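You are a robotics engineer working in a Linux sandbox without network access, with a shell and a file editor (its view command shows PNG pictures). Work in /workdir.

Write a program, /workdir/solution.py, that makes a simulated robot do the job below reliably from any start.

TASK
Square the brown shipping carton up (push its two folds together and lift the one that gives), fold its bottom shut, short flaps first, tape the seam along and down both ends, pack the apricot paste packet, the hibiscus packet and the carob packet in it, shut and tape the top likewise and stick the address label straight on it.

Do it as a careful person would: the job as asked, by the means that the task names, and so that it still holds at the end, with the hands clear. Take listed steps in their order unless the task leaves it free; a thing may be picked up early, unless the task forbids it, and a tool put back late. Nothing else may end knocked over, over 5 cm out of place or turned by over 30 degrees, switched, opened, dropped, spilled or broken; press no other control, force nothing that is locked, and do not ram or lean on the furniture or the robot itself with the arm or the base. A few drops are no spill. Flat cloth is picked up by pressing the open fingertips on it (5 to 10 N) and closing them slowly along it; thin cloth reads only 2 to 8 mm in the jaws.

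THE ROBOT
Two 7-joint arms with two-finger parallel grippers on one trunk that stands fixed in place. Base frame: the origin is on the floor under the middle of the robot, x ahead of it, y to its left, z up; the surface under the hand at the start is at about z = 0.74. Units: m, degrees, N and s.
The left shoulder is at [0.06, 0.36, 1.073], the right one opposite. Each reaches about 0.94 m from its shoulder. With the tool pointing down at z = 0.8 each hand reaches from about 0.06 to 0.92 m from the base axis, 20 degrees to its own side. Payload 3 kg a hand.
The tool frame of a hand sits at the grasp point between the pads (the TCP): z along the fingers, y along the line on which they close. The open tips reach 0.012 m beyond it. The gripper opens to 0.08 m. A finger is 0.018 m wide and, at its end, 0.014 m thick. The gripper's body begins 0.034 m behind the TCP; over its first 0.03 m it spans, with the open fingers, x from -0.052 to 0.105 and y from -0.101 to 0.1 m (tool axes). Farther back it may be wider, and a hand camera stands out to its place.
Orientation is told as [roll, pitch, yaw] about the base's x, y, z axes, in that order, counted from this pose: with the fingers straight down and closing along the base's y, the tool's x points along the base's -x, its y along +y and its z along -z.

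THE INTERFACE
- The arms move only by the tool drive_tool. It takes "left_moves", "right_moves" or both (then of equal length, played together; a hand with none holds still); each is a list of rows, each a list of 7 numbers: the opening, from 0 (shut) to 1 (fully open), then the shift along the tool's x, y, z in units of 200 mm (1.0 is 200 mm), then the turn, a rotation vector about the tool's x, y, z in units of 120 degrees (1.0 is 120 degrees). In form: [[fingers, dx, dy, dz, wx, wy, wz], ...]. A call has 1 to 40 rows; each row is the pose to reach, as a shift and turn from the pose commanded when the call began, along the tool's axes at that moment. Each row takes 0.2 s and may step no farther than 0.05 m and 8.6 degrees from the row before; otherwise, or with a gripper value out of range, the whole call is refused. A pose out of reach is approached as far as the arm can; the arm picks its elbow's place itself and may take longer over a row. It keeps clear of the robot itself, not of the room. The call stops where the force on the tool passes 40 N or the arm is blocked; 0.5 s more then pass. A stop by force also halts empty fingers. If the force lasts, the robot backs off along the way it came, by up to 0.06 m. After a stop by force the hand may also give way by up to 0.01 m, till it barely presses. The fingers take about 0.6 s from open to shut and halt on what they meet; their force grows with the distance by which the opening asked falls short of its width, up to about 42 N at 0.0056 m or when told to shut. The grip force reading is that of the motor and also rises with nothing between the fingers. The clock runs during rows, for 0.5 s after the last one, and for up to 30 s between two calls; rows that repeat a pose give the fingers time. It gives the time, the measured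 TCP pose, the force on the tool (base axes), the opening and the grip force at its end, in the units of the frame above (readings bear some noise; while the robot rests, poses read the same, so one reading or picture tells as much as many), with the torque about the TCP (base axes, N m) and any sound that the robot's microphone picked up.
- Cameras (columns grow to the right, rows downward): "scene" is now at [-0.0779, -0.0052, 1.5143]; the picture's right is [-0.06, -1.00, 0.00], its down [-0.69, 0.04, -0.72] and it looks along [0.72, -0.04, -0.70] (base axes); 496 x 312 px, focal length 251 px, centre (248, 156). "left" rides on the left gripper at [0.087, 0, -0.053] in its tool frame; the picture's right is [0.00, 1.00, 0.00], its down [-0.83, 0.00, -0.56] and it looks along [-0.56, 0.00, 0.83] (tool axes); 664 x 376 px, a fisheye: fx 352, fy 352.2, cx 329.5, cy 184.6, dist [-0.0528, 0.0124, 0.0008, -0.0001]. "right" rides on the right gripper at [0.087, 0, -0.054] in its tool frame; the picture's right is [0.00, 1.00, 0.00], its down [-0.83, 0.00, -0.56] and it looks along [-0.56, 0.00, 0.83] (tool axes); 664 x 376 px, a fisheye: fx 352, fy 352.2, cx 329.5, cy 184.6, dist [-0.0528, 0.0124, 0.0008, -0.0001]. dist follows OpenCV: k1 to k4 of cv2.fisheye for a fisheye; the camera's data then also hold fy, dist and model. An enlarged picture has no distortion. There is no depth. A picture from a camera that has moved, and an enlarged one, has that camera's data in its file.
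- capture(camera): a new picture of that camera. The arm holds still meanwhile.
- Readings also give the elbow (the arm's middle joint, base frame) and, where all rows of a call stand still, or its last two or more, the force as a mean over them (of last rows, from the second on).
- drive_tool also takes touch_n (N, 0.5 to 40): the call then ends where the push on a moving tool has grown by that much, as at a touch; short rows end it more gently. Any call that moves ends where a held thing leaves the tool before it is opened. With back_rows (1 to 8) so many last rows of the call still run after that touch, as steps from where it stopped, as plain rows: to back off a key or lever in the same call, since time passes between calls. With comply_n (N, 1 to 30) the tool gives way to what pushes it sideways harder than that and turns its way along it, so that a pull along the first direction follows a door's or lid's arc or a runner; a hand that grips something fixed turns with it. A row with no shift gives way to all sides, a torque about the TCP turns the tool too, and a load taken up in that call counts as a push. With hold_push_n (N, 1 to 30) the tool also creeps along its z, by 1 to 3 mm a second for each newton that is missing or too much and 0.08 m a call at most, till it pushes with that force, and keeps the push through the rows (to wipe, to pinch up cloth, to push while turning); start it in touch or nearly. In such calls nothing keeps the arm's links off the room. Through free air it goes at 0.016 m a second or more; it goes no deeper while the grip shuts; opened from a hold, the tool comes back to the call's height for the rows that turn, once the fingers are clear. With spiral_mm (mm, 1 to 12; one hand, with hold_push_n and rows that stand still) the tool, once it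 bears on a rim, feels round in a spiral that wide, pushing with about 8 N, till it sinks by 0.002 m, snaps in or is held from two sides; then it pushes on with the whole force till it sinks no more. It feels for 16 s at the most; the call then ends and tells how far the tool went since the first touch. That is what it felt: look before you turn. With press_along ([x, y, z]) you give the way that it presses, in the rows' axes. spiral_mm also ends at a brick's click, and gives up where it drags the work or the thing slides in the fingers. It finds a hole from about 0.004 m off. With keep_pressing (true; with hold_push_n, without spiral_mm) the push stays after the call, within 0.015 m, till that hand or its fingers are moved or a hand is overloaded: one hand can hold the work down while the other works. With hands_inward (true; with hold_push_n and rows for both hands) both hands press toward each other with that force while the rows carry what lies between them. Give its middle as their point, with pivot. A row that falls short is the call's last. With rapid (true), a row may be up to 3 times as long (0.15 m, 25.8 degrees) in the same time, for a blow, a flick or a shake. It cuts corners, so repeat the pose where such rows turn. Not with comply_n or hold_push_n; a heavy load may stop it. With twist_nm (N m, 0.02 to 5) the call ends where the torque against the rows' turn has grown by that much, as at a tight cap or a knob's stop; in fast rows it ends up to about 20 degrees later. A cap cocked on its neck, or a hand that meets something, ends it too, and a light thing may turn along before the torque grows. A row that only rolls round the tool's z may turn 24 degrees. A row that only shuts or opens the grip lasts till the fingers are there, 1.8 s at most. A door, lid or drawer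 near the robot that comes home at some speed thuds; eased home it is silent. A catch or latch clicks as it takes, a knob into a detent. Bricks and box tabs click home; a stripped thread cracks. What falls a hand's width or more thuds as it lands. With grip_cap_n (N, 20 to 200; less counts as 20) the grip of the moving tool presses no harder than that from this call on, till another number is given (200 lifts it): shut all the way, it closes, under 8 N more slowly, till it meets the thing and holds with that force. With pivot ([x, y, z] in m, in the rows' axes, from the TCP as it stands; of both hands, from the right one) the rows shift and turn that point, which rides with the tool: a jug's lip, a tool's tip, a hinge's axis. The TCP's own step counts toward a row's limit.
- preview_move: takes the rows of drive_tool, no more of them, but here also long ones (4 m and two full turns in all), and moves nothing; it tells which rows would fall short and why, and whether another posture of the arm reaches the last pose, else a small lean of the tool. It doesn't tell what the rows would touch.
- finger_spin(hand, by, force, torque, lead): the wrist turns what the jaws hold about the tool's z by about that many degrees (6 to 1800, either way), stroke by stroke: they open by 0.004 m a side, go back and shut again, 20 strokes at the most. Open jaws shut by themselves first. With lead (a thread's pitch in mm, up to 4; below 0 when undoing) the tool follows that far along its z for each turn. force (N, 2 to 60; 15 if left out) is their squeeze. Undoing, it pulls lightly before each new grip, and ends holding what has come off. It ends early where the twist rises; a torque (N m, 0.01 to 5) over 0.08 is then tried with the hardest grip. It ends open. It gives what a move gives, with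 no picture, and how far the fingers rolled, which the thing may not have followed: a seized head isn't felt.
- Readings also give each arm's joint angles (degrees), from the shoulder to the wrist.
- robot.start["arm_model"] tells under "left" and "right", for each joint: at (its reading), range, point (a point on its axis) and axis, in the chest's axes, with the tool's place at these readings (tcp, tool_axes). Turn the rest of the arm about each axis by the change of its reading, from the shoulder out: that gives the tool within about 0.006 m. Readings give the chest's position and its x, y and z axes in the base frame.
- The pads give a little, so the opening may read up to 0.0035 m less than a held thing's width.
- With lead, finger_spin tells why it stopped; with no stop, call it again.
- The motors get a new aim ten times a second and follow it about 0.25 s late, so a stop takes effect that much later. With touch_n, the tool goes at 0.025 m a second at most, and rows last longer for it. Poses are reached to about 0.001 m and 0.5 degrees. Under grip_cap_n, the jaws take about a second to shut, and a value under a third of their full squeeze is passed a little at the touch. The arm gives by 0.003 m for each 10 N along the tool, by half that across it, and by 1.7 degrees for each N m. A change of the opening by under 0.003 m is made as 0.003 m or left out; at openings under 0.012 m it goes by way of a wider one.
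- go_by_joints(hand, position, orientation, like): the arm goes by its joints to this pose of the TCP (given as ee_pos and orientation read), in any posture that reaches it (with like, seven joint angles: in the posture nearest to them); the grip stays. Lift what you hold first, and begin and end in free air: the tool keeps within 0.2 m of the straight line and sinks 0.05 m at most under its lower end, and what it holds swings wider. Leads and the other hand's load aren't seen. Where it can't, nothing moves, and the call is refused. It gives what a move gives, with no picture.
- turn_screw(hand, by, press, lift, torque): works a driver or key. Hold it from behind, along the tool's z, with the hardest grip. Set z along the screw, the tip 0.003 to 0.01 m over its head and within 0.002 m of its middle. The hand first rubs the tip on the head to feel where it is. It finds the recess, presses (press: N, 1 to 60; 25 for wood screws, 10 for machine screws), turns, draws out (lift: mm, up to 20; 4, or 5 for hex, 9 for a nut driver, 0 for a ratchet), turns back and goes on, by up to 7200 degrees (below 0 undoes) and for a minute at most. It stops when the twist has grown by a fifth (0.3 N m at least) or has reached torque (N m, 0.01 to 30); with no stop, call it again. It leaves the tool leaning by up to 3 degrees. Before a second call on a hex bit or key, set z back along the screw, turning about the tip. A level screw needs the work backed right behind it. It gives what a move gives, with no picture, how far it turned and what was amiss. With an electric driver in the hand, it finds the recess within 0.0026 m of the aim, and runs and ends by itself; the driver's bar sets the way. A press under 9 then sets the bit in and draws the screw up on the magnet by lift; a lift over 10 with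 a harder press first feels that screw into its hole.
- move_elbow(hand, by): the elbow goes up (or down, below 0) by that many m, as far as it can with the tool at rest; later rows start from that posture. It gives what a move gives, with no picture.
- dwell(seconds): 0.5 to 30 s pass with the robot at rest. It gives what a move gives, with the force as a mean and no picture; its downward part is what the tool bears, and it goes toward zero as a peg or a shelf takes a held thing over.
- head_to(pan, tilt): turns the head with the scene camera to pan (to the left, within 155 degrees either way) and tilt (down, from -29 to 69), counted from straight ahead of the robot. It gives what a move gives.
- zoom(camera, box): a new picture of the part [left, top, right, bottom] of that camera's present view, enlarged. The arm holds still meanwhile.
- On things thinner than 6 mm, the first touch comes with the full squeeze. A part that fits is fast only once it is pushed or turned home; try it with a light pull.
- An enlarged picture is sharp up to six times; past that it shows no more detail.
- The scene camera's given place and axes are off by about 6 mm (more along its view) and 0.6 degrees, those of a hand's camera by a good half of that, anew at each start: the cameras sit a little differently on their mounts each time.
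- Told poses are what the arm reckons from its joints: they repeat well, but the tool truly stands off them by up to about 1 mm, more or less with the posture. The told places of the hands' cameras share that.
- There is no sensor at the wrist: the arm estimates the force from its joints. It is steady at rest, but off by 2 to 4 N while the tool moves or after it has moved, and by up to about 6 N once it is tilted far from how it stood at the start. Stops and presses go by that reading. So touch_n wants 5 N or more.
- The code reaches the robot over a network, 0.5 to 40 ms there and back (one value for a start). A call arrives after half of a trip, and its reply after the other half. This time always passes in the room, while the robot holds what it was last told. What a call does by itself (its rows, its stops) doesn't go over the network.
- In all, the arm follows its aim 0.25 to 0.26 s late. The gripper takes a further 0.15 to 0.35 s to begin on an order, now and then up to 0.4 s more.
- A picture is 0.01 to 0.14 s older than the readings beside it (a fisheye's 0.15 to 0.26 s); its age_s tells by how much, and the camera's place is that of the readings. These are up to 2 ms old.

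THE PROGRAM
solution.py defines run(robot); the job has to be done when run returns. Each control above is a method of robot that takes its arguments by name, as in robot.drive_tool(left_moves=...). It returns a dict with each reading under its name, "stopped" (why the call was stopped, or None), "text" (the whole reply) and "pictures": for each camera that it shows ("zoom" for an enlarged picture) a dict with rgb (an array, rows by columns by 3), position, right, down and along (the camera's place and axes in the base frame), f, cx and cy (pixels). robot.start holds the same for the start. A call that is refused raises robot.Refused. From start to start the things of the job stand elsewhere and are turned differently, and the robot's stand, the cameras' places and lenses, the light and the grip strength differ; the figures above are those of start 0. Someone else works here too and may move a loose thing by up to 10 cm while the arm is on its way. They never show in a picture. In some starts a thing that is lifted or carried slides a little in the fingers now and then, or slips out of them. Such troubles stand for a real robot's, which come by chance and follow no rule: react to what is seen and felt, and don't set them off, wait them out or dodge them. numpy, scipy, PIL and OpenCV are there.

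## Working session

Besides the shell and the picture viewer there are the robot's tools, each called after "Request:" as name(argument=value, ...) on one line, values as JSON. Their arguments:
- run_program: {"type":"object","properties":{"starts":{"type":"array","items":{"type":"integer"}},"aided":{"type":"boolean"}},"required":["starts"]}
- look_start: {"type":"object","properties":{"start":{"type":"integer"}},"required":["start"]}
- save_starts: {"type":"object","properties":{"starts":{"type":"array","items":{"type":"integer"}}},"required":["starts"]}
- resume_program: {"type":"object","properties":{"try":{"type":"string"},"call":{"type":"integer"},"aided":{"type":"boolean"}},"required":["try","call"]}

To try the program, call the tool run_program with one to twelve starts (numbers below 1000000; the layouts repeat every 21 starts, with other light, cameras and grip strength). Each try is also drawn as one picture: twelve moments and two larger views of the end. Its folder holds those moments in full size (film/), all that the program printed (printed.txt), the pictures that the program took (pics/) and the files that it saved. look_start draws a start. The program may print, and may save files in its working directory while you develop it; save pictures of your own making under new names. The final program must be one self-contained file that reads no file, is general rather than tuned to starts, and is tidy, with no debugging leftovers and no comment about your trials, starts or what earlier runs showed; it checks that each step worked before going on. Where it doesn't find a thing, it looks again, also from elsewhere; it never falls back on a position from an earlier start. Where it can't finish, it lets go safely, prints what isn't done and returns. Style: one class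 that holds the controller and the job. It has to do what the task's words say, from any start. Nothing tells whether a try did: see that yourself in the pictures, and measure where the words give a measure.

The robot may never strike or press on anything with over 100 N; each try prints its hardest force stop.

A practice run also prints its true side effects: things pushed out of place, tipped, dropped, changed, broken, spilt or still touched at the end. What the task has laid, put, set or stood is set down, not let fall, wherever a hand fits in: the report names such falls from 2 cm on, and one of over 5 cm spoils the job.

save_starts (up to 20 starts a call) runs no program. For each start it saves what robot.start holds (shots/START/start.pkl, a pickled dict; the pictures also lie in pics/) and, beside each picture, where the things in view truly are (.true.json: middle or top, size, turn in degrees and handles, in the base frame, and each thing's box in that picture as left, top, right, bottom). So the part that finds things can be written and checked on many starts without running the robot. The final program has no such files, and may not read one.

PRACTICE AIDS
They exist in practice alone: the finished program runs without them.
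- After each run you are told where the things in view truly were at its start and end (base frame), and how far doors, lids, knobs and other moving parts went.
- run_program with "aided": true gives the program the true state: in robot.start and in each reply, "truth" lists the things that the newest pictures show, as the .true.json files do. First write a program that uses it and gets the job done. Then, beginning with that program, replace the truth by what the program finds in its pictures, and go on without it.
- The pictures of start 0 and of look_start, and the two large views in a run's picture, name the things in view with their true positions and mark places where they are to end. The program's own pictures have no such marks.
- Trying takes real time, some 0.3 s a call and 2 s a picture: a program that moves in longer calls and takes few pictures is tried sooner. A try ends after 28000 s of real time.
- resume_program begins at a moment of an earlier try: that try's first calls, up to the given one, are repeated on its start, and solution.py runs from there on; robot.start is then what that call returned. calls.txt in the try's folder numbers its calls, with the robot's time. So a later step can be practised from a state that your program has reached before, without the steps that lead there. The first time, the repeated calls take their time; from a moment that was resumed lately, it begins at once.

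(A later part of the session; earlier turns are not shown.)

```bash
cd /workdir && ls && wc -l src/*.py && cat src/e_steps.py
```

```text
dev
old
pics
runs
shots
solution.py
src
start0
tmp
  178 src/a_geo.py
  228 src/a_see.py
  207 src/b_poses.py
  275 src/c_arms.py
  155 src/d_look.py
  448 src/e_steps.py
    5 src/head.py
 1496 total

    # ---------------------------------------------------------------- the carton

    def squeeze(self, k):
        """How hard the hands press towards each other; k points to the left one."""
        return (self.reading("left", "wrist_force") - self.reading("right", "wrist_force")) @ k / 2

    def drag(self, places):
        """Presses on the flat carton and draws it along the table through the places.

        It follows a turn best under an upright hand whose fingertips are on one wall."""
        options = list(itertools.product(HANDS, (0, 90, 180, 270), (0, 25)))
        ways = [[pressing(hand, place, spin, lean) for place in places] for hand, spin, lean in options]
        way = ways[self.easiest([way[::2] for way in ways], dislikes=[spin % 180 / 30 + lean / 12 for _, spin, lean in options])]
        self.approach(moved(way[0], 0.025 * Z), *way[::2])
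        self.move(way[0], step=0.003)
        self.move(*way, step=0.006, swing=3)
        self.move(moved(way[-1], 0.04 * Z), step=0.01)

    def see_tube(self, *guesses):
        """Measures the carton at any stage of being squared up and gives the angle of its short walls."""
        self.park()
        if self.creased:
            *place, angle = self.see_carton(tube_model, *((*guess, angle) for guess in guesses for angle in (85, 45, 5)))
            self.places["carton"] = vec(*place)
            if angle > 4.5:
                return angle
        self.see_flat(*guesses)
        return 0

    def lay_out(self):
        """Moves the carton, unless it stands too high for that, to where both hands have room at its folds,
        looking at it after each part of a long turn. Gives the angle of its short walls."""
        angle = self.see_tube(self.places["carton"])
        goal = self.best_place(self.squaring_cost, range(-120, -74, 15))
        for _ in range(10):
            place = self.places["carton"]
            if angle > 50 or sum(self.squaring_cost(place)) < sum(self.squaring_cost(goal)) + 1.5 or near(place, goal, 0.005, 3):
                return angle
            stops = [stop for stop in self.route(place, goal) if abs(wrap(stop[2] - place[2])) < 50]
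            self.drag(stops)
            angle = self.see_tube(stops[-1], stops[len(stops) // 2], place)
        raise RuntimeError("the flat carton did not come along")

    def squeeze_folds(self, fold, u):
        """Pushes the folds together until the one that gives can be lifted, and tells how far that took."""
        free, push = self.squeeze(-u), 0.008
        for _ in range(6):
            self.move(fold(0, push), step=0.004)
            missing = 30 - self.squeeze(-u) + free
            if missing < 2:
                return push
            push += min(0.006, 0.00045 * missing)
        raise RuntimeError("the hands did not meet the carton's folds")

    def square_up(self):
        """Raises the short walls and bends them well past upright, as they spring back."""
        start = self.lay_out()
        place = self.places["carton"]
        fold, u = functools.partial(folding, place, self.folder(place)[1]), heading(place[2])
        self.approach(moved(fold(start, -0.014), 0.04 * Z), fold(60, 0))
        self.lower(fold(start, -0.012))
        self.creased = True
        push = 0.011 if start else self.squeeze_folds(fold, u)
        arc = ((4, 1), (7, 0.94), (11, 0.7), (15, 0.47), (20, 0.3), (30, 0.18), *((angle, 0) for angle in (40, 50, 60, 68, 75, 80, 85, 90)))
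        self.move(*(fold(angle, max(0.002, share * push), np.interp(angle, (50, 60, 75, 85), (0, 0.002, 0.002, 0.008)))
                    for angle, share in arc if angle > min(start - 3, 84)), step=0.006)
        self.withdraw("left", 0.05 * Z - 0.03 * u, 0.2 * Z - 0.05 * u)
        self.park("left")
        self.move(*(only("right", fold(angle, 0.002, 0.008 - (angle - 90) / 9000)) for angle in range(95, 141, 5)), step=0.008, exact=False)
        self.wait(6)
        self.move(*(only("right", fold(angle, 0, -0.001)) for angle in range(130, 79, -10)), step=0.012)
        self.withdraw("right", 0.03 * Z + 0.02 * u)
        angle = self.see_tube(place)
        if abs(angle - 90) > 14:
            raise RuntimeError("the carton did not stay square")
        middle, u = frame(*self.places["carton"])
        self.box = vec(*(middle + u * (run_in(angle) - HALF_WIDE * (1 - cos(angle))))[:2], yaw_of(-u))

    def tumble(self, start, shape):
        """Takes the carton between the hands, turns its near side up and sets it down on the bench."""
        clamp = functools.partial(tumbling, start, self.bench, shape, self.tumbler(start, self.bench, shape, (35, 42, 50))[1])
        self.approach(*(clamp(*point) for point in TUMBLE_WAY))
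        free = self.squeeze(heading(start[2]))
        self.move(clamp(0, -0.005), step=0.004)
        if self.squeeze(heading(start[2])) - free < 4:
            raise RuntimeError("the hands did not meet the carton's sides")
        self.move(*(clamp(f, -0.005, 0.015) for f in np.linspace(0, 1, 16)), step=0.02)
        self.move(clamp(1, -0.005, 0.0005), step=0.004)
        self.move(*(clamp(*point) for point in TUMBLE_WAY[-2:]), step=0.005)

    def stand_up(self):
        self.tumble(self.box, TUBE_UP)
        self.see_box(self.bench, 0, 0)

    def turn_over(self):
        self.tumble(self.box + 90 * Z, BOX_OVER)
        self.tumble(self.bench, BOX_UP)
        self.rim = LOW_RIM
        self.see_box(self.bench + 90 * Z, 0, 0)

    def bring(self, goal, sides):
        """Slides the standing carton to a place by one of the flaps on the given sides, unless it is there or they are all down."""
        self.see_box(self.box, *self.bends)
        for _ in range(3):
            start, (short, long) = self.box, self.bends
            if near(start, goal, 0.015, 5, 180) or long > 25:
                self.box = vec(*start[:2], goal[2] + wrap(start[2] - goal[2], 180))
                return
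            ways = [[pinching(hand, between(start, end, f), self.rim, side, long if side % 180 else short, camera) for f in np.linspace(0, 1, 9)]
                    for end in (goal, goal + 180 * Z) if abs(wrap(end[2] - start[2])) < 120
                    for hand in HANDS for side in sides for camera in (1, -1)]
            way = ways[self.easiest([way[::2] for way in ways])]
            self.approach(moved(way[0], back=0.045, jaws=0.6), *way[::2])
            self.move(moved(way[0], jaws=0.6), step=0.015)
            self.move(way[0], rest=5, grip_cap_n=200)
            self.move(*way, step=0.015, swing=5)
            self.move(moved(way[-1], jaws=0.5), rest=3)
            self.move(moved(way[-1], back=0.06, jaws=0.5))
            self.see_box(goal, short, long)
        raise RuntimeError("the carton did not come along")

    def spread_flaps(self, place, half):
        push = functools.partial(spreading, place, half)
        self.approach(moved(push(-16), 0.05 * Z), push(90))
        self.move(*(push(bend) for bend in (-16, *range(0, 91, 15))), step=0.008)
        self.wait(4)
        self.move(*(push(bend) for bend in (75, 60, 45, 30, 15)), step=0.015)
        self.move(moved(push(15), 0.08 * Z))

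    def open_long_flaps(self):
        self.bring(self.bench + 90 * Z, (0, 180))
        self.spread_flaps(self.box - 90 * Z, HALF_WIDE)
        self.see_box(self.box, self.bends[0], -45)
        if self.bends[1] > -25:
            raise RuntimeError("the long flaps did not stay open")

    def open_short_flaps(self):
        self.bring(self.berth, (0, 180))
        self.spread_flaps(self.box, HALF_LONG)
        self.see_box(self.box, -45, self.bends[1])
        if self.bends[0] > -25:
            raise RuntimeError("the short flaps did not stay open")

    def fold_short_flaps(self):
        self.bring(self.bench if self.rim == HIGH_RIM else self.berth, (90, 270))
        push = functools.partial(tucking, self.box, self.rim)
        self.approach(push(-0.075, 0.022, 0.2), push(0.038, 0))
        self.move(push(-0.05, 0.024, 0.2), push(-0.03, 0.038, 0.6), push(-0.008, 0.045), push(0.02, 0.04), push(0.033, 0.025),
                  push(0.038, 0.005), push(0.038, -0.01), push(0.034, -0.022), push(0.026 - 0.003 * (self.rim == HIGH_RIM), -0.027), step=0.006)
        self.wait(10)
        self.move(push(0.035, 0.04), step=0.012)
        self.move(push(-0.02, 0.1))
        self.see_box(self.box, 80, self.bends[1])
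        if self.bends[0] < 45:
            raise RuntimeError("the short flaps did not stay down")

    def fold_long_flaps(self):
        """A short flap that stands up a little would jam the long ones, so where there is room one hand holds it down at first."""
        self.bring(self.dock, (90, 270))
        place = self.box
        push = functools.partial(closing, place, self.rim)
        outside, way = push(-70, 0.08), [push(bend) for bend in range(-45, 76, 15)]
        if self.bends[1] < -30:
            holder, folder = sorted(HANDS, key=lambda hand: self.trouble(holding(hand, self.box)))
            hold = functools.partial(holding, holder, self.box)
            self.approach({**outside, **hold(0, 0.07)}, {**way[6], **hold()}, outside, push(90))
            self.move(hold(), step=0.008)
            self.move(*(only(folder, goal) for goal in way[:7]), step=0.007)
            self.move(hold(0.03, 0.065), moved(only(holder, outside), 0.05 * Z), only(holder, outside), step=0.02)
            way[:6] = [{**goal, **only(folder, way[6])} for goal in way[:6]]
        else:
            self.approach(outside, push(90))
        self.move(*way, push(90), step=0.007)
        self.wait(10)
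        self.move(*(push(bend) for bend in (75, 60, 45, 30)), step=0.012)
        self.see_box(self.box, 90, 50)
        if self.bends[1] < 35 or not near(self.box, place, 0.018, 8):
            raise RuntimeError("the long flaps did not stay down")

    # ---------------------------------------------------------------- things in the hand

    def take(self, name, grasps, widths, force):
        """Closes the left hand on a thing and lifts it a little."""
        over, *down, goal, raised, lifted = self.reach_for(name, grasps)
        self.move(over, step=0.015, swing=5)
        self.move(*down, step=0.01, touch_n=10)
        self.move(goal, rest=5, grip_cap_n=force)
        if not widths[0] < self.reading("left", "opening") < widths[1]:
            raise RuntimeError(f"the jaws missed the {name}")
        self.load = name
        self.homes.setdefault(name, (goal, lifted))
        self.move(raised, lifted, step=0.008)

    def check_load(self):
        if self.reading("left", "opening") < 0.015:
            raise RuntimeError(f"the {self.load} has slipped out")

    def put_back(self):
        """Sets what the left hand holds down where it was first taken from."""
        goal, lifted = self.homes[self.load]
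        self.approach(lifted, goal, height=1.2)
        self.move(moved(goal, 0.003 * Z), step=0.008, swing=5)
        self.load = None
        self.move(moved(goal, 0.003 * Z, jaws=0.8), rest=3)
        self.move(moved(goal, 0.003 * Z, 0.08, 0.8))

    def pack(self, name):
        if name in self.places:
            self.park("right")
            self.take(name, lambda place: packet_grasps(place, PACKETS[name][3]), (0.024, 0.058), 20)
            self.rise("left", height=0.98)
            self.check_load()
            self.measure_box(self.box, *self.bends)
            goal = packing(self.box, *SLOTS[name])
            self.approach(moved(goal, 0.18 * Z), goal, height=0.98)
            self.move(moved(goal, 0.08 * Z))
            self.move(goal, step=0.008)
            self.check_load()
            self.load = None
            del self.places[name]
            self.move(moved(goal, jaws=0.76), rest=4)
            self.withdraw("left", 0.05 * Z, step=0.015)
            self.withdraw("left", 0.15 * Z)

    # ---------------------------------------------------------------- the tape

    def steady(self, top, options, points, spring=0):
        """Holds the carton down with the right hand, clear of the gun at the given points. On flaps that stand up
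        the hand twists by spring as they go down, so that the fingertips ride on them without turning the carton."""
        left = self.sweep("left", [taping(self.box, top, *point) for point in points], gun=True, start=self.reading("left", "joint angles"))[1]
        s, spin, lean, camera = self.steadier(self.box, top, options, left)[1]
        way = [moved(steadying(self.box, top, s, spin - spring * min(1, h / 0.03) ** 2, lean, camera, 1 - spring / 60 * max(0, 1 - (h / 0.03) ** 2)), h * Z)
               for h in (0.06, 0.03, 0.024, 0.016, 0.008, 0)]
        self.approach(moved(way[0], 0.02 * Z - 0.1 * heading(self.box[2] + 90)), way[-1], height=top + 0.14)
        self.move(way[0])
        free = self.reading("right", "wrist_force")[2]
        self.move(*way, step=0.005, swing=2)
        for depth in (0.005, 0.008, 0.011, 0.014, 0.017, 0.02):
            self.move(moved(way[-1], -depth * Z), step=0.006)
            if self.reading("right", "wrist_force")[2] - free > 14:
                return
        raise RuntimeError("the right hand did not meet the carton's top")

    def let_go(self):
        self.withdraw("right", 0.03 * Z, step=0.01)
        self.withdraw("right", 0.05 * Z - 0.16 * heading(self.box[2] + 90))

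    def tape(self):
        """Tapes the seam that is on top, unless the flaps are held down already."""
        top = self.rim + (BOARD if self.rim == HIGH_RIM else 0.0005)
        self.see_box(self.box, *self.bends)
        if not self.taped:
            self.take("tape gun", gun_grasps, (0.015, 0.028), 200)
            self.rise("left", height=1.2)
            self.swing_to("left", *(taping(self.box, top, *point) for point in GUN_WAY))
            self.steady(top, AHEAD_OF_GUN, GUN_WAY[:5], 11)
            if not near(self.see_carton(lambda *place: box_model(self.rim)(*place, 90, 90), self.box), self.box, 0.015, 6):
                raise RuntimeError("the carton has moved")
            self.check_load()
            self.run_tape(self.box, top)
            self.taped = True
            self.park("right")
            self.put_back()
            self.see_box(self.box, 90, 90)
        self.taped = False
        if self.bends[1] < 75:
            raise RuntimeError("the tape does not hold the flaps down")

    def run_tape(self, place, top):
        """Rolls the gun up the near end, along the seam and down the far end, and tips it there to cut the tape."""
        radius, leg, t = 0.0125, 0.038, heading(place[2])
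        n, end, off, width = left_of(t), HALF_LONG + BOARD + radius, np.zeros(3), self.reading("left", "opening")

        def gun(*point):
            return moved(taping(place, top, *point), off)

        def roll(*points):
            self.move(*(gun(*point) for point in points), step=0.003)

        def astray(*point):
            """How far the roller really stands from a point."""
            (p, R), (p0, R0, _) = self.pose("left"), taping(place, top, *point)["left"]
            return p - p0 + (R - R0) @ GUN_AXES.T @ (ROLLER - GRIP)

        def pried():
            return self.reading("left", "opening") > width + 0.00025

        def press_wall(point, way):
            roll(point)
            free = self.reading("left", "torque") @ n
            for _ in range(14):
                missing = 5.8 - (self.reading("left", "torque") @ n - free) * (way @ t) / 0.143
                if missing < 0.4 and "rip" in self.sounds or pried():
                    return
                off[:] += way * 0.001 * np.clip(missing, 0.8, 3)
                roll(point)
            raise RuntimeError("the roller did not find the carton's end")

        def press_top(point, free):
            for _ in range(8):
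                roll(point)
                missing = 7.5 - (self.reading("left", "wrist_force")[2] - free)
                off[2] -= 0.0004 * missing * (abs(missing) > 2)
                if missing < 2 or pried():
                    return
            raise RuntimeError("the roller did not find the carton's top")

        self.move(gun(*GUN_WAY[1]), gun(*GUN_WAY[2]), gun(-0.14, -leg, -25), step=0.02)
        self.sounds = ""
        off[:] = -0.005 * t
        press_wall((-end, -leg, -25), t)
        if "rip" not in self.sounds:
            self.move(gun(*GUN_WAY[2]), step=0.005)
            raise RuntimeError("the tape did not catch")
        roll((-end, -0.004, -25))
        off[:] = t * (astray(-end, 0, -25) @ t)
        roll((-end - 0.001, 0.004, -25), (-end + 0.005, radius + 0.003, -25), (-0.1, radius + 0.004, -25))
        free = self.reading("left", "wrist_force")[2]
        press_top((-0.1, radius, -25), free)
        roll((-0.075, radius, -25))
        self.let_go()
        for s, lean in ((-0.045, -10), (-0.015, 5), (0.015, 20), (0.045, 35), (0.075, 50), (0.098, 50)):
            press_top((s, radius, lean), free)
        self.steady(top, BEHIND_GUN, GUN_WAY[6:])
        off[2] = astray(0, radius, 50)[2]
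        roll((0.104, radius, 50), (end - 0.005, radius + 0.002, 50), (end + 0.009, 0.004, 50), (end + 0.009, -0.012, 50))
        off[:] += 0.009 * t
        press_wall((end, -0.012, 50), -t)
        roll((end, -leg - 0.006, 50))
        off[:] += 0.004 * t
        roll((end, -leg - 0.006, 50))
        self.move(gun(end, -leg - 0.006, 36), swing=2)
        self.move(gun(end + 0.035, -leg, 36), step=0.004)
        self.move(gun(end + 0.035, 0.05, 36), step=0.01)
        self.let_go()
        self.move(gun(end, 0.13, 20))
        if "snap" not in self.sounds:
            raise RuntimeError("the tape was not cut")

    # ---------------------------------------------------------------- the label

    def peel_label(self):
        """Takes the label by its free end and lifts it off the feeder."""
        before, goal, raised, lifted = self.reach_for("label", label_grasps)
        d = heading(self.places["label"][2])
        self.move(before, step=0.02)
        self.move(moved(goal, jaws=0.8), step=0.008)
        self.move(goal, rest=5, grip_cap_n=200)
        self.move(moved(goal, 0.002 * d + 0.015 * Z), moved(goal, 0.012 * d + 0.04 * Z), raised, lifted, step=0.005)
        self.load, self.homes["label"] = "label", (goal, lifted)
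        self.park()
        if self.see_label(label_model, self.places["label"], FEEDER)[0] > LIKE:
            self.load = None
            raise RuntimeError("the label stayed on the feeder")

    def stick_label(self):
        """Lays the label beside the seam, its far edge first, slides the jaws off its near end and presses it on."""
        if self.load:
            self.see_box(self.box, 90, 90)
        centre, t = frame(*self.box)
        place = vec(*(centre - 0.004 * t - 0.022 * left_of(t))[:2], self.box[2])
        way, dab = [labelling(place, slope) for slope in range(45, -1, -9)], functools.partial(dabbing, place)
        if self.load:
            self.approach(moved(way[0], 0.05 * Z), *way, dab(0.038, 0))
            self.move(moved(way[0], 0.008 * Z), step=0.015)
            self.load = None
            self.move(*way, step=0.003)
            self.move(moved(way[-1], 0.002 * Z, jaws=0.16), rest=3)
            self.withdraw("right", 0.008 * Z - 0.031 * t, step=0.004)
            self.move(dab(-0.045, 0.02), step=0.012)
        else:
            self.approach(dab(-0.038, 0.04), dab(0.038, 0))
        for s in (-0.038, 0, 0.038):
            self.move(dab(s, 0.008), dab(s, -0.003), dab(s, -0.003), dab(s, 0.008), step=0.012)
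        self.park()
        like, found = self.see_label(stuck_label_model, place, WALL + BOARD)
        if like < LIKE or not near(found, place, 0.025, 7):
            raise RuntimeError("the label does not lie straight on the top")

    # ---------------------------------------------------------------- the job

    def find_carton(self):
        self.find_table([(picture, self.tint[camera], self.blind(camera), None) for camera, picture in self.robot.start["pictures"].items()])
        self.choose_parks()
        self.survey("carton")

    def find_things(self):
        """Finds the rest, the tray being under the packets, and chooses the places for the work."""
        self.survey("label", "tape gun", *PACKETS)
        a, b = max(itertools.combinations([self.places[name] for name in PACKETS], 2), key=lambda ends: math.dist(ends[0][:2], ends[1][:2]))
        self.places["tray"] = vec(*(a + b)[:2] / 2, yaw_of(b - a))
        self.bench = self.best_place(self.bench_cost, (90, 105, 75, 120))
        self.berth = self.best_place(self.berth_cost, (90, 105, 75, 120))
        self.dock = self.best_place(self.dock_cost, (25, 10, 40))

    def back_off(self):
        """Takes the hands out of the way and puts down what the left one holds; the label stays in the right."""
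        self.wait(2)
        for hand, (p, _, jaws) in self.here(*HANDS).items():
            if math.dist(self.pose(hand)[0], p) > 0.03:
                self.aim[hand] = (*self.pose(hand), jaws)
        if self.load == "tape gun" and self.aim["right"][0][2] < 1.0:
            self.let_go()
            self.park("right")
        if self.load not in (None, "label"):
            if self.reading("left", "opening") > 0.015:
                self.put_back()
            self.load = None
        for hand in HANDS:
            if self.aim[hand][0][2] < 1.05:
                self.move(self.here(hand, jaws=0.0 if self.load else max(0.6, self.aim[hand][2])), rest=3)
                self.move(self.here(hand, back=0.03), step=0.01, exact=False)
        self.park()

    def steps(self):
        return [("find the carton", self.find_carton), ("measure the carton", self.measure_flat),
                ("find the other things", self.find_things), ("square the carton up", self.square_up),
                ("stand it on its top", self.stand_up), ("fold the bottom's short flaps", self.fold_short_flaps),
                ("fold the bottom's long flaps", self.fold_long_flaps), ("tape the bottom", self.tape), ("turn the carton over", self.turn_over),
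                ("open the long flaps", self.open_long_flaps), ("open the short flaps", self.open_short_flaps),
                *((f"pack the {name}", functools.partial(self.pack, name)) for name in PACKETS),
                ("fold the top's short flaps", self.fold_short_flaps), ("fold the top's long flaps", self.fold_long_flaps),
                ("tape the top", self.tape), ("peel the label off", self.peel_label), ("stick the label on", self.stick_label)]

    def attempt(self, what, step):
        """Tries a step a few times, backing off after each failure, and tells whether it worked."""
        for _ in range(4):
            try:
                step()
                return True
            except (RuntimeError, self.robot.Refused) as reason:
                print(f"Could not {what}: {reason}")
            for _ in range(2):
                with contextlib.suppress(RuntimeError, self.robot.Refused):
                    self.back_off()
                    break
        return False

    def work(self):
        steps = self.steps()
        while steps and self.attempt(*steps[0]):
            del steps[0]
        if self.load:
            with contextlib.suppress(RuntimeError, self.robot.Refused):
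                self.put_back()
                self.park()
        print("Not done: " + "; ".join(what for what, _ in steps) if steps else "The carton is packed, taped and labelled.")
```

```bash
cd /workdir && cat src/c_arms.py
```

```text
class Job:
    """Makes up, packs, tapes and labels the carton. A step that did not work raises RuntimeError."""

    def __init__(self, robot):
        self.robot = robot
        self.state = robot.start
        self.aim = {hand: (*self.pose(hand), min(1.0, self.state[hand + "_opening"] / 0.08)) for hand in HANDS}
        self.tint = {camera: table_tint(picture) for camera, picture in robot.start.get("pictures", {}).items()}
        self.sounds, self.places, self.parks, self.homes = "", {}, {}, {}
        self.table = self.head = self.bench = self.berth = self.dock = self.box = self.bends = self.load = None
        self.skew, self.rim, self.creased, self.taped = (np.eye(3), np.zeros(3)), HIGH_RIM, False, False

    # ---------------------------------------------------------------- moving the arms

    def pose(self, hand):
        R = Rotation.from_euler("xyz", self.state[hand + "_orientation"], degrees=True).as_matrix()
        return vec(*self.state[hand + "_ee_pos"]), R @ TOOL_DOWN

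    def reading(self, hand, name):
        return np.array(self.state[f"{hand}_{name}"])

    def wait(self, seconds):
        self.state = self.robot.dwell(seconds=seconds)

    def rows(self, hand, path):
        p0, R0, _ = self.aim[hand]
        return [[float(jaws), *(R0.T @ (p - p0) / 0.2).tolist(),
                 *(Rotation.from_matrix(R0.T @ R).as_rotvec() / math.radians(120)).tolist()] for p, R, jaws in path]

    def move(self, *goals, step=0.04, swing=7.5, rest=0, exact=True, **options):
        """Drives the hands through the goals in straight lines, by so many m and degrees a row.

        Unless the move is exact, a goal out of reach is approached as far as the arm can."""
        path = legs([self.here(*goals[0]), *goals], step, swing)
        path += path[-1:] * rest
        for first in range(1, len(path), 40):
            part, failed = path[first:first + 40], None
            self.state = self.robot.drive_tool(
                **{hand + "_moves": self.rows(hand, [row[hand] for row in part]) for hand in part[0]}, **options)
            self.sounds += " ".join(line for line in self.state["text"].splitlines() if "heard" in line)
            self.aim.update(part[-1])
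            for hand, (p, _, jaws) in part[-1].items():
                short = math.dist(self.pose(hand)[0], p) > 0.012 + 0.0008 * math.hypot(*self.reading(hand, "wrist_force"))
                if short or self.state["stopped"] or f"{hand} hand out of reach" in self.state["text"]:
                    self.aim[hand] = (*self.pose(hand), jaws)
                failed = failed or self.state["stopped"] or (short and exact and f"the {hand} hand fell short of its goal")
            if failed:
                raise RuntimeError(failed)

    def lower(self, goal):
        """Goes the last bit to a goal slowly, and back if a hand comes down on something."""
        before, free = self.here(*goal), {hand: self.reading(hand, "wrist_force") for hand in goal}
        self.move(goal, step=0.008)
        if max((self.reading(hand, "wrist_force") - free[hand])[2] for hand in goal) > 10:
            self.move(before, step=0.01)
            raise RuntimeError("a hand came down on something")

    def here(self, *hands, **change):
        return moved({hand: self.aim[hand] for hand in hands}, **change)

    def withdraw(self, hand, *shifts, step=0.04):
        self.move(*(self.here(hand, by=shift) for shift in shifts), step=step, exact=False)

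    def course(self, hand, way, start=None):
        """How awkward a way is for an arm at best, and its postures at the goals, None at those out of reach.

        From its first posture on, which may be given, the arm moves its joints as little as it can;
        where one of them runs out, it swings round."""
        (middle, ahead), worst, total, tracks = frame(*self.table), np.zeros(1), 0, []
        last = None if start is None else (*forward(hand, start), start[None])
        for p, R, _ in (goal[hand] for goal in way):
            q, tilt, *joints = postures(hand, p, R)
            if not len(q):
                worst = np.maximum(worst, 30 + 100 * abs(np.linalg.norm(p - 0.207 * R[:, 2] - SHOULDER[hand]) - 0.5))
                tracks.append(None)
                continue
            strain = strains(q, tilt)
            for joint, room in zip(joints, (0.15, 0.09, 0.09)):
                strain += (np.clip(abs((joint - middle) @ left_of(ahead)) + room - TABLE_WIDTH / 2, 0, None) / 0.015) ** 2
            if last:
                nearest = ((q * q).sum(1) - 2 * last[2] @ q.T).argmin(1)
                usual = 30 + 250 * math.dist(p, last[0]) + 75 * np.linalg.norm(cv2.Rodrigues(R.T @ last[1])[0])
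                q, strain = q[nearest], strain[nearest] + (np.clip(abs(q[nearest] - last[2]).max(1) - usual, 0, None) / 8) ** 2
            strain = 30 * np.tanh(strain / 30)
            worst, total, last = np.maximum(worst, strain), total + strain, (p, R, q)
            tracks.append(q)
        cost = worst + 0.2 * total / len(way)
        return cost.min(), [None if q is None else q[cost.argmin()] for q in tracks]

    def hover(self, goals, height):
        """Goals at travelling height over the given ones, drawn in towards the shoulders as far as the reach demands."""
        above = {}
        for hand, (p, R, jaws) in goals.items():
            inward = unit(flat(SHOULDER[hand] - p))
            poses = [(flat(p) + Z * max(height, p[2]) + inward * back, R, jaws) for back in np.arange(0, 0.3, 0.02)]
            above[hand] = poses[np.argmin([self.course(hand, [{hand: pose}])[0] + 0.3 * k for k, pose in enumerate(poses)])]
        return above

    def entry(self, way, height=1.07):
        """A way in short legs, beginning at travelling height."""
        return legs([self.hover(way[0], height), *way], 0.08, 25)

    def rise(self, *hands, height=1.07):
        """Lifts the hands to travelling height; one that cannot go straight up goes by way of its own shoulder's side."""
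        if min(self.aim[hand][0][2] for hand in hands) < height - 0.01:
            self.move(self.hover(self.here(*hands), height), exact=False)
        for hand in hands:
            if self.aim[hand][0][2] < height - 0.04:
                self.withdraw(hand, 0.12 * unit(flat(SHOULDER[hand] - self.aim[hand][0])))
                self.move(self.hover(self.here(hand), height))

    def swing_to(self, hand, *way):
        """Takes a hand through free air to the first goal of a way, in the easiest posture for all of it."""
        def via(f):
            place, turned = forward(hand, start + (goal - start) * f) if f < 1 else (p, R)
            return vec(*place[:2], max(place[2], low)), turned, jaws

        (p, R, _), start, goal = way[0][hand], self.reading(hand, "joint angles"), self.course(hand, way)[1][0]
        if goal is None:
            raise RuntimeError(f"the {hand} hand cannot reach {np.round(p, 2)}")
        parts, low, jaws = 1 + int(abs(goal - start)[:6].max() / 50), min(p[2], self.aim[hand][0][2]), self.aim[hand][2]
        for k in range(1, parts + 1):
            place, turned, _ = via(k / parts)
            angles = Rotation.from_matrix(turned @ TOOL_DOWN).as_euler("xyz", degrees=True)
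            try:
                self.state = self.robot.go_by_joints(hand=hand, position=place.tolist(), orientation=angles.tolist(),
                                                     like=(start + (goal - start) * k / parts).tolist())
                self.aim[hand] = (*self.pose(hand), jaws)
            except self.robot.Refused:
                self.move(*({hand: via((k - rest) / parts)} for rest in (0.8, 0.6, 0.4, 0.2, 0)), exact=False)
            if self.state["stopped"]:
                raise RuntimeError(self.state["stopped"])

    def approach(self, *way, height=1.07):
        """Brings the hands over the first goal of a way, in postures that suit all of it, and down to that goal."""
        self.rise(*way[0], height=height)
        self.move({hand: (*self.aim[hand][:2], jaws) for hand, (_, _, jaws) in way[0].items()})
        for hand in way[0]:
            self.swing_to(hand, *self.entry(way, height))
        self.move(way[0])

    def park(self, *hands):
        """Lifts the hands and takes them out of the head camera's view of the carton."""
        hands = [hand for hand in hands or HANDS if np.linalg.norm(self.aim[hand][0] - self.parks[hand][0]) > 0.01]
        if hands:
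            self.rise(*hands)
        for hand in hands:
            self.swing_to(hand, self.parks)

    # ---------------------------------------------------------------- planning

    def crowding(self, balls, margin, without=""):
        """How far spheres come inside a margin round the walls, the table, its back part and the things on it."""
        blocks = [(*self.table, 0, side * (TABLE_WIDTH / 2 + 0.5), 0, 2, 0.5, 2) for side in (-1, 1)]
        blocks += [(*self.table, WORK_DEPTH + 0.3 + back, 0, 0, 0.3, 1, height) for back, height in ((0, 0.1), (0.04, 0.3))]
        blocks += [(*self.table, 0.5, 0, -0.1 - margin, 0.5, 1, 0.1)]
        blocks += [(*place, *part) for name, place in self.places.items() if name != without for part in BULK.get(name, ())]
        blocks = np.array(blocks)
        room = clearances(balls, blocks)
        return ((np.maximum(0, margin - room) / 0.01) ** 2 + np.maximum(0, 0.005 - room) / 0.001 * (blocks[:, 5] == 0)).sum()

    def sweep(self, hand, way, without="", gun=False, start=None):
        """How awkward and how tight a way is for an arm, and the spheres that the arm takes up at each goal."""
        strain, track = self.course(hand, way, start)
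        balls = [carried(PALM, *goal[hand][:2]) if q is None else spheres(hand, q, goal[hand][2]) for goal, q in zip(way, track)]
        if gun:
            balls = [np.vstack([arm, carried(GUN_IN_HAND, *goal[hand][:2])]) for arm, goal in zip(balls, way)]
        return strain + self.crowding(np.vstack(balls), 0.015, without), balls

    def trouble(self, *way, without=""):
        return sum(self.sweep(hand, [goal for goal in way if hand in goal], without)[0] for hand in way[0])

    def easiest(self, ways, without="", dislikes=0):
        """The index of the way for one hand that gives the least trouble, the other arm staying where it is."""
        def cost(way):
            (hand,), (other,) = way[0], set(HANDS) - set(way[0])
            strain, balls = self.sweep(hand, self.entry(way), without)
            return strain + clash(np.vstack(balls), spheres(other, self.reading(other, "joint angles"), 1.0))

        return np.argmin(np.add([cost(way) for way in ways], dislikes))

    def folder(self, place):
        """The better side for the right hand's camera in squaring: the cost and the side."""
        return min((self.trouble(folding(place, camera, 0, -0.01), folding(place, camera, 60, 0),
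                                 only("right", folding(place, camera, 135, 0))), camera) for camera in (1, -1))

    def tumbler(self, start, end, shape, tilts=(35, 50)):
        """The best tilt of the hands for a quarter turn: the cost and the tilt."""
        return min((self.trouble(*(tumbling(start, end, shape, tilt, *point) for point in TUMBLE_WAY)), tilt) for tilt in tilts)

    def steadier(self, place, top, options, left):
        """The first easy way of holding the carton down that keeps off the left arm's spheres: the cost and the way."""
        goals = [steadying(place, top, *option) for option in options]
        arms = [self.sweep("right", [moved(goal, 0.12 * Z - 0.1 * heading(place[2] + 90)), moved(goal, 0.06 * Z), goal]) for goal in goals]
        costs = [strain + clash(np.vstack(left), np.vstack(right)) + 0.1 * k for k, (strain, right) in enumerate(arms)]
        return min(costs), options[np.argmin(costs)]

    def footing(self, place, half, margin=0.02, resting=None):
        """How badly a carton of these half sizes fits on the table at a place; all but its resting part may stand out."""
        front, ahead = frame(*self.table)
        depth = ((outline(place, resting or half)[:, :3] - front) @ ahead).min()
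        return self.crowding(outline(place, half), margin) + (max(0, 0.02 - depth) / 0.035) ** 4

    def route(self, start, end):
        """The places through which the flat carton best passes from start to end, turning where there is room for that."""
        count = 2 + int(abs(wrap(end[2] - start[2])) / 8)
        yaws = start[2] + wrap(end[2] - start[2]) * np.clip(np.arange(-2, count + 3) / count, 0, 1)
        grid = np.vstack([start[:2], end[:2], (start + end)[:2] / 2 + 0.014 * np.array(list(itertools.product(range(-9, 10), repeat=2)))])
        hops = ((grid[:, None] - grid) ** 2).sum(2) / 0.03 ** 2
        costs, trails = hops[0], []
        for yaw in yaws:
            through = (costs + [self.footing((*point, yaw), (HALF_FLAT, HALF_TUBE), 0.02, (0.06, 0.05)) for point in grid])[:, None] + hops
            costs, trails = through.min(0), [through.argmin(0), *trails]
        k, places = 1, [end]
        for yaw, trail in zip(yaws[::-1], trails):
            k = trail[k]
            places.insert(0, vec(*grid[k], yaw))
        return [start, *places]

    def squaring_cost(self, place):
        middle, u = frame(*place)
        way = place - self.places["carton"]
        yield math.hypot(*way[:2]) / 0.1 + abs(wrap(way[2])) / 90 + (max(0, wrap(place[2] + 78)) / 8) ** 2
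        yield self.footing(place, (HALF_FLAT, HALF_TUBE), 0.012, (HALF_LONG + 0.02, WALL / 2 + 0.01))
        yield self.folder(place)[0]
        yield self.tumbler(vec(*(middle + 0.01 * u)[:2], place[2] + 180), self.bench, TUBE_UP)[0] / 2

    def bench_cost(self, place):
        """The carton's place for the work in which the hands face each other; its yaw points to the left hand."""
        yield max(self.footing(place + side * Z, (HALF_LONG + BOARD, HALF_WIDE + BOARD)) for side in (0, 90))
        yield self.trouble(tucking(place, HIGH_RIM, -0.075, 0.022, 0.2), tucking(place, HIGH_RIM, 0.038, 0.02)) / 2
        yield self.trouble(spreading(place, HALF_WIDE, -16), spreading(place, HALF_WIDE, 90)) / 2
        yield self.tumbler(place, place, BOX_UP)[0] / 2
        yield self.tumbler(place, place, TUBE_UP)[0] / 2

    def berth_cost(self, place):
        """The carton's place for packing, where its open flaps leave room for the hand at the packets."""
        yield math.dist(place[:2], self.bench[:2]) / 0.1 + abs(place[2] - self.bench[2]) / 40
        yield self.footing(place, (HALF_LONG + BOARD, HALF_WIDE + BOARD))
        palms = [carried(PALM, *way[-3]["left"][:2]) for name, (*_, height) in PACKETS.items() if name in self.places
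                 for way in packet_grasps(self.places[name], height)[:2]]
        yield sum(max(0, 0.03 - clearances(palm, vec(*place, *OPEN_FLAPS)[None])[0]) ** 2 for palm in palms) / 0.01 ** 2
        yield self.trouble(spreading(place, HALF_LONG, -16), spreading(place, HALF_LONG, 90)) / 2
        yield self.trouble(tucking(place, LOW_RIM, -0.075, 0.022, 0.2), tucking(place, LOW_RIM, 0.038, -0.02)) / 2
        yield self.trouble(*(packing(place, *slot) for slot in SLOTS.values())) / 2

    def dock_cost(self, place):
        """The carton's place for taping and labelling; its yaw is the way of the gun."""
        yield self.footing(place, (HALF_LONG + BOARD, HALF_WIDE + BOARD))
        for top in (LOW_RIM, HIGH_RIM):
            cost, left = self.sweep("left", [taping(place, top, *point) for point in GUN_WAY], gun=True)
            yield cost
            yield (self.steadier(place, top, AHEAD_OF_GUN[:4], left[:5])[0] + self.steadier(place, top, BEHIND_GUN[1::2], left[6:])[0]) / 2
        yield self.trouble(closing(place, LOW_RIM, -70, 0.08), closing(place, HIGH_RIM, 90)) / 2 + self.trouble(labelling(place, 0)) / 2
        yield self.tumbler(place + 90 * Z, self.bench, BOX_OVER)[0] / 2

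    def best_place(self, costs, yaws):
        """The place round the carton with the least sum of costs; hopeless ones are dropped early."""
        def total(*place):
            for cost in itertools.accumulate(costs(vec(*place))):
                if cost > 2 * min(tried.values(), default=math.inf) + 5:
                    return cost + 10
            tried[place] = cost
            return cost

        front, ahead = frame(*self.table)
        middle = front + left_of(ahead) * ((frame(*self.places["carton"])[0] - front) @ left_of(ahead))
        tried = {}
        for depth, side, yaw in itertools.product((0.15, 0.12, 0.19, 0.22, 0.25), (0, 0.03, -0.03, 0.07, -0.07, 0.11), yaws):
            total(*(middle + depth * ahead + side * left_of(ahead))[:2], yaw)
        for seed in sorted(tried, key=tried.get)[:1 if min(tried.values()) < 4 else 4]:
            descend(total, vec(*seed), (0.02, 0.02, 7), 40)
        return vec(*min(tried, key=tried.get))
```

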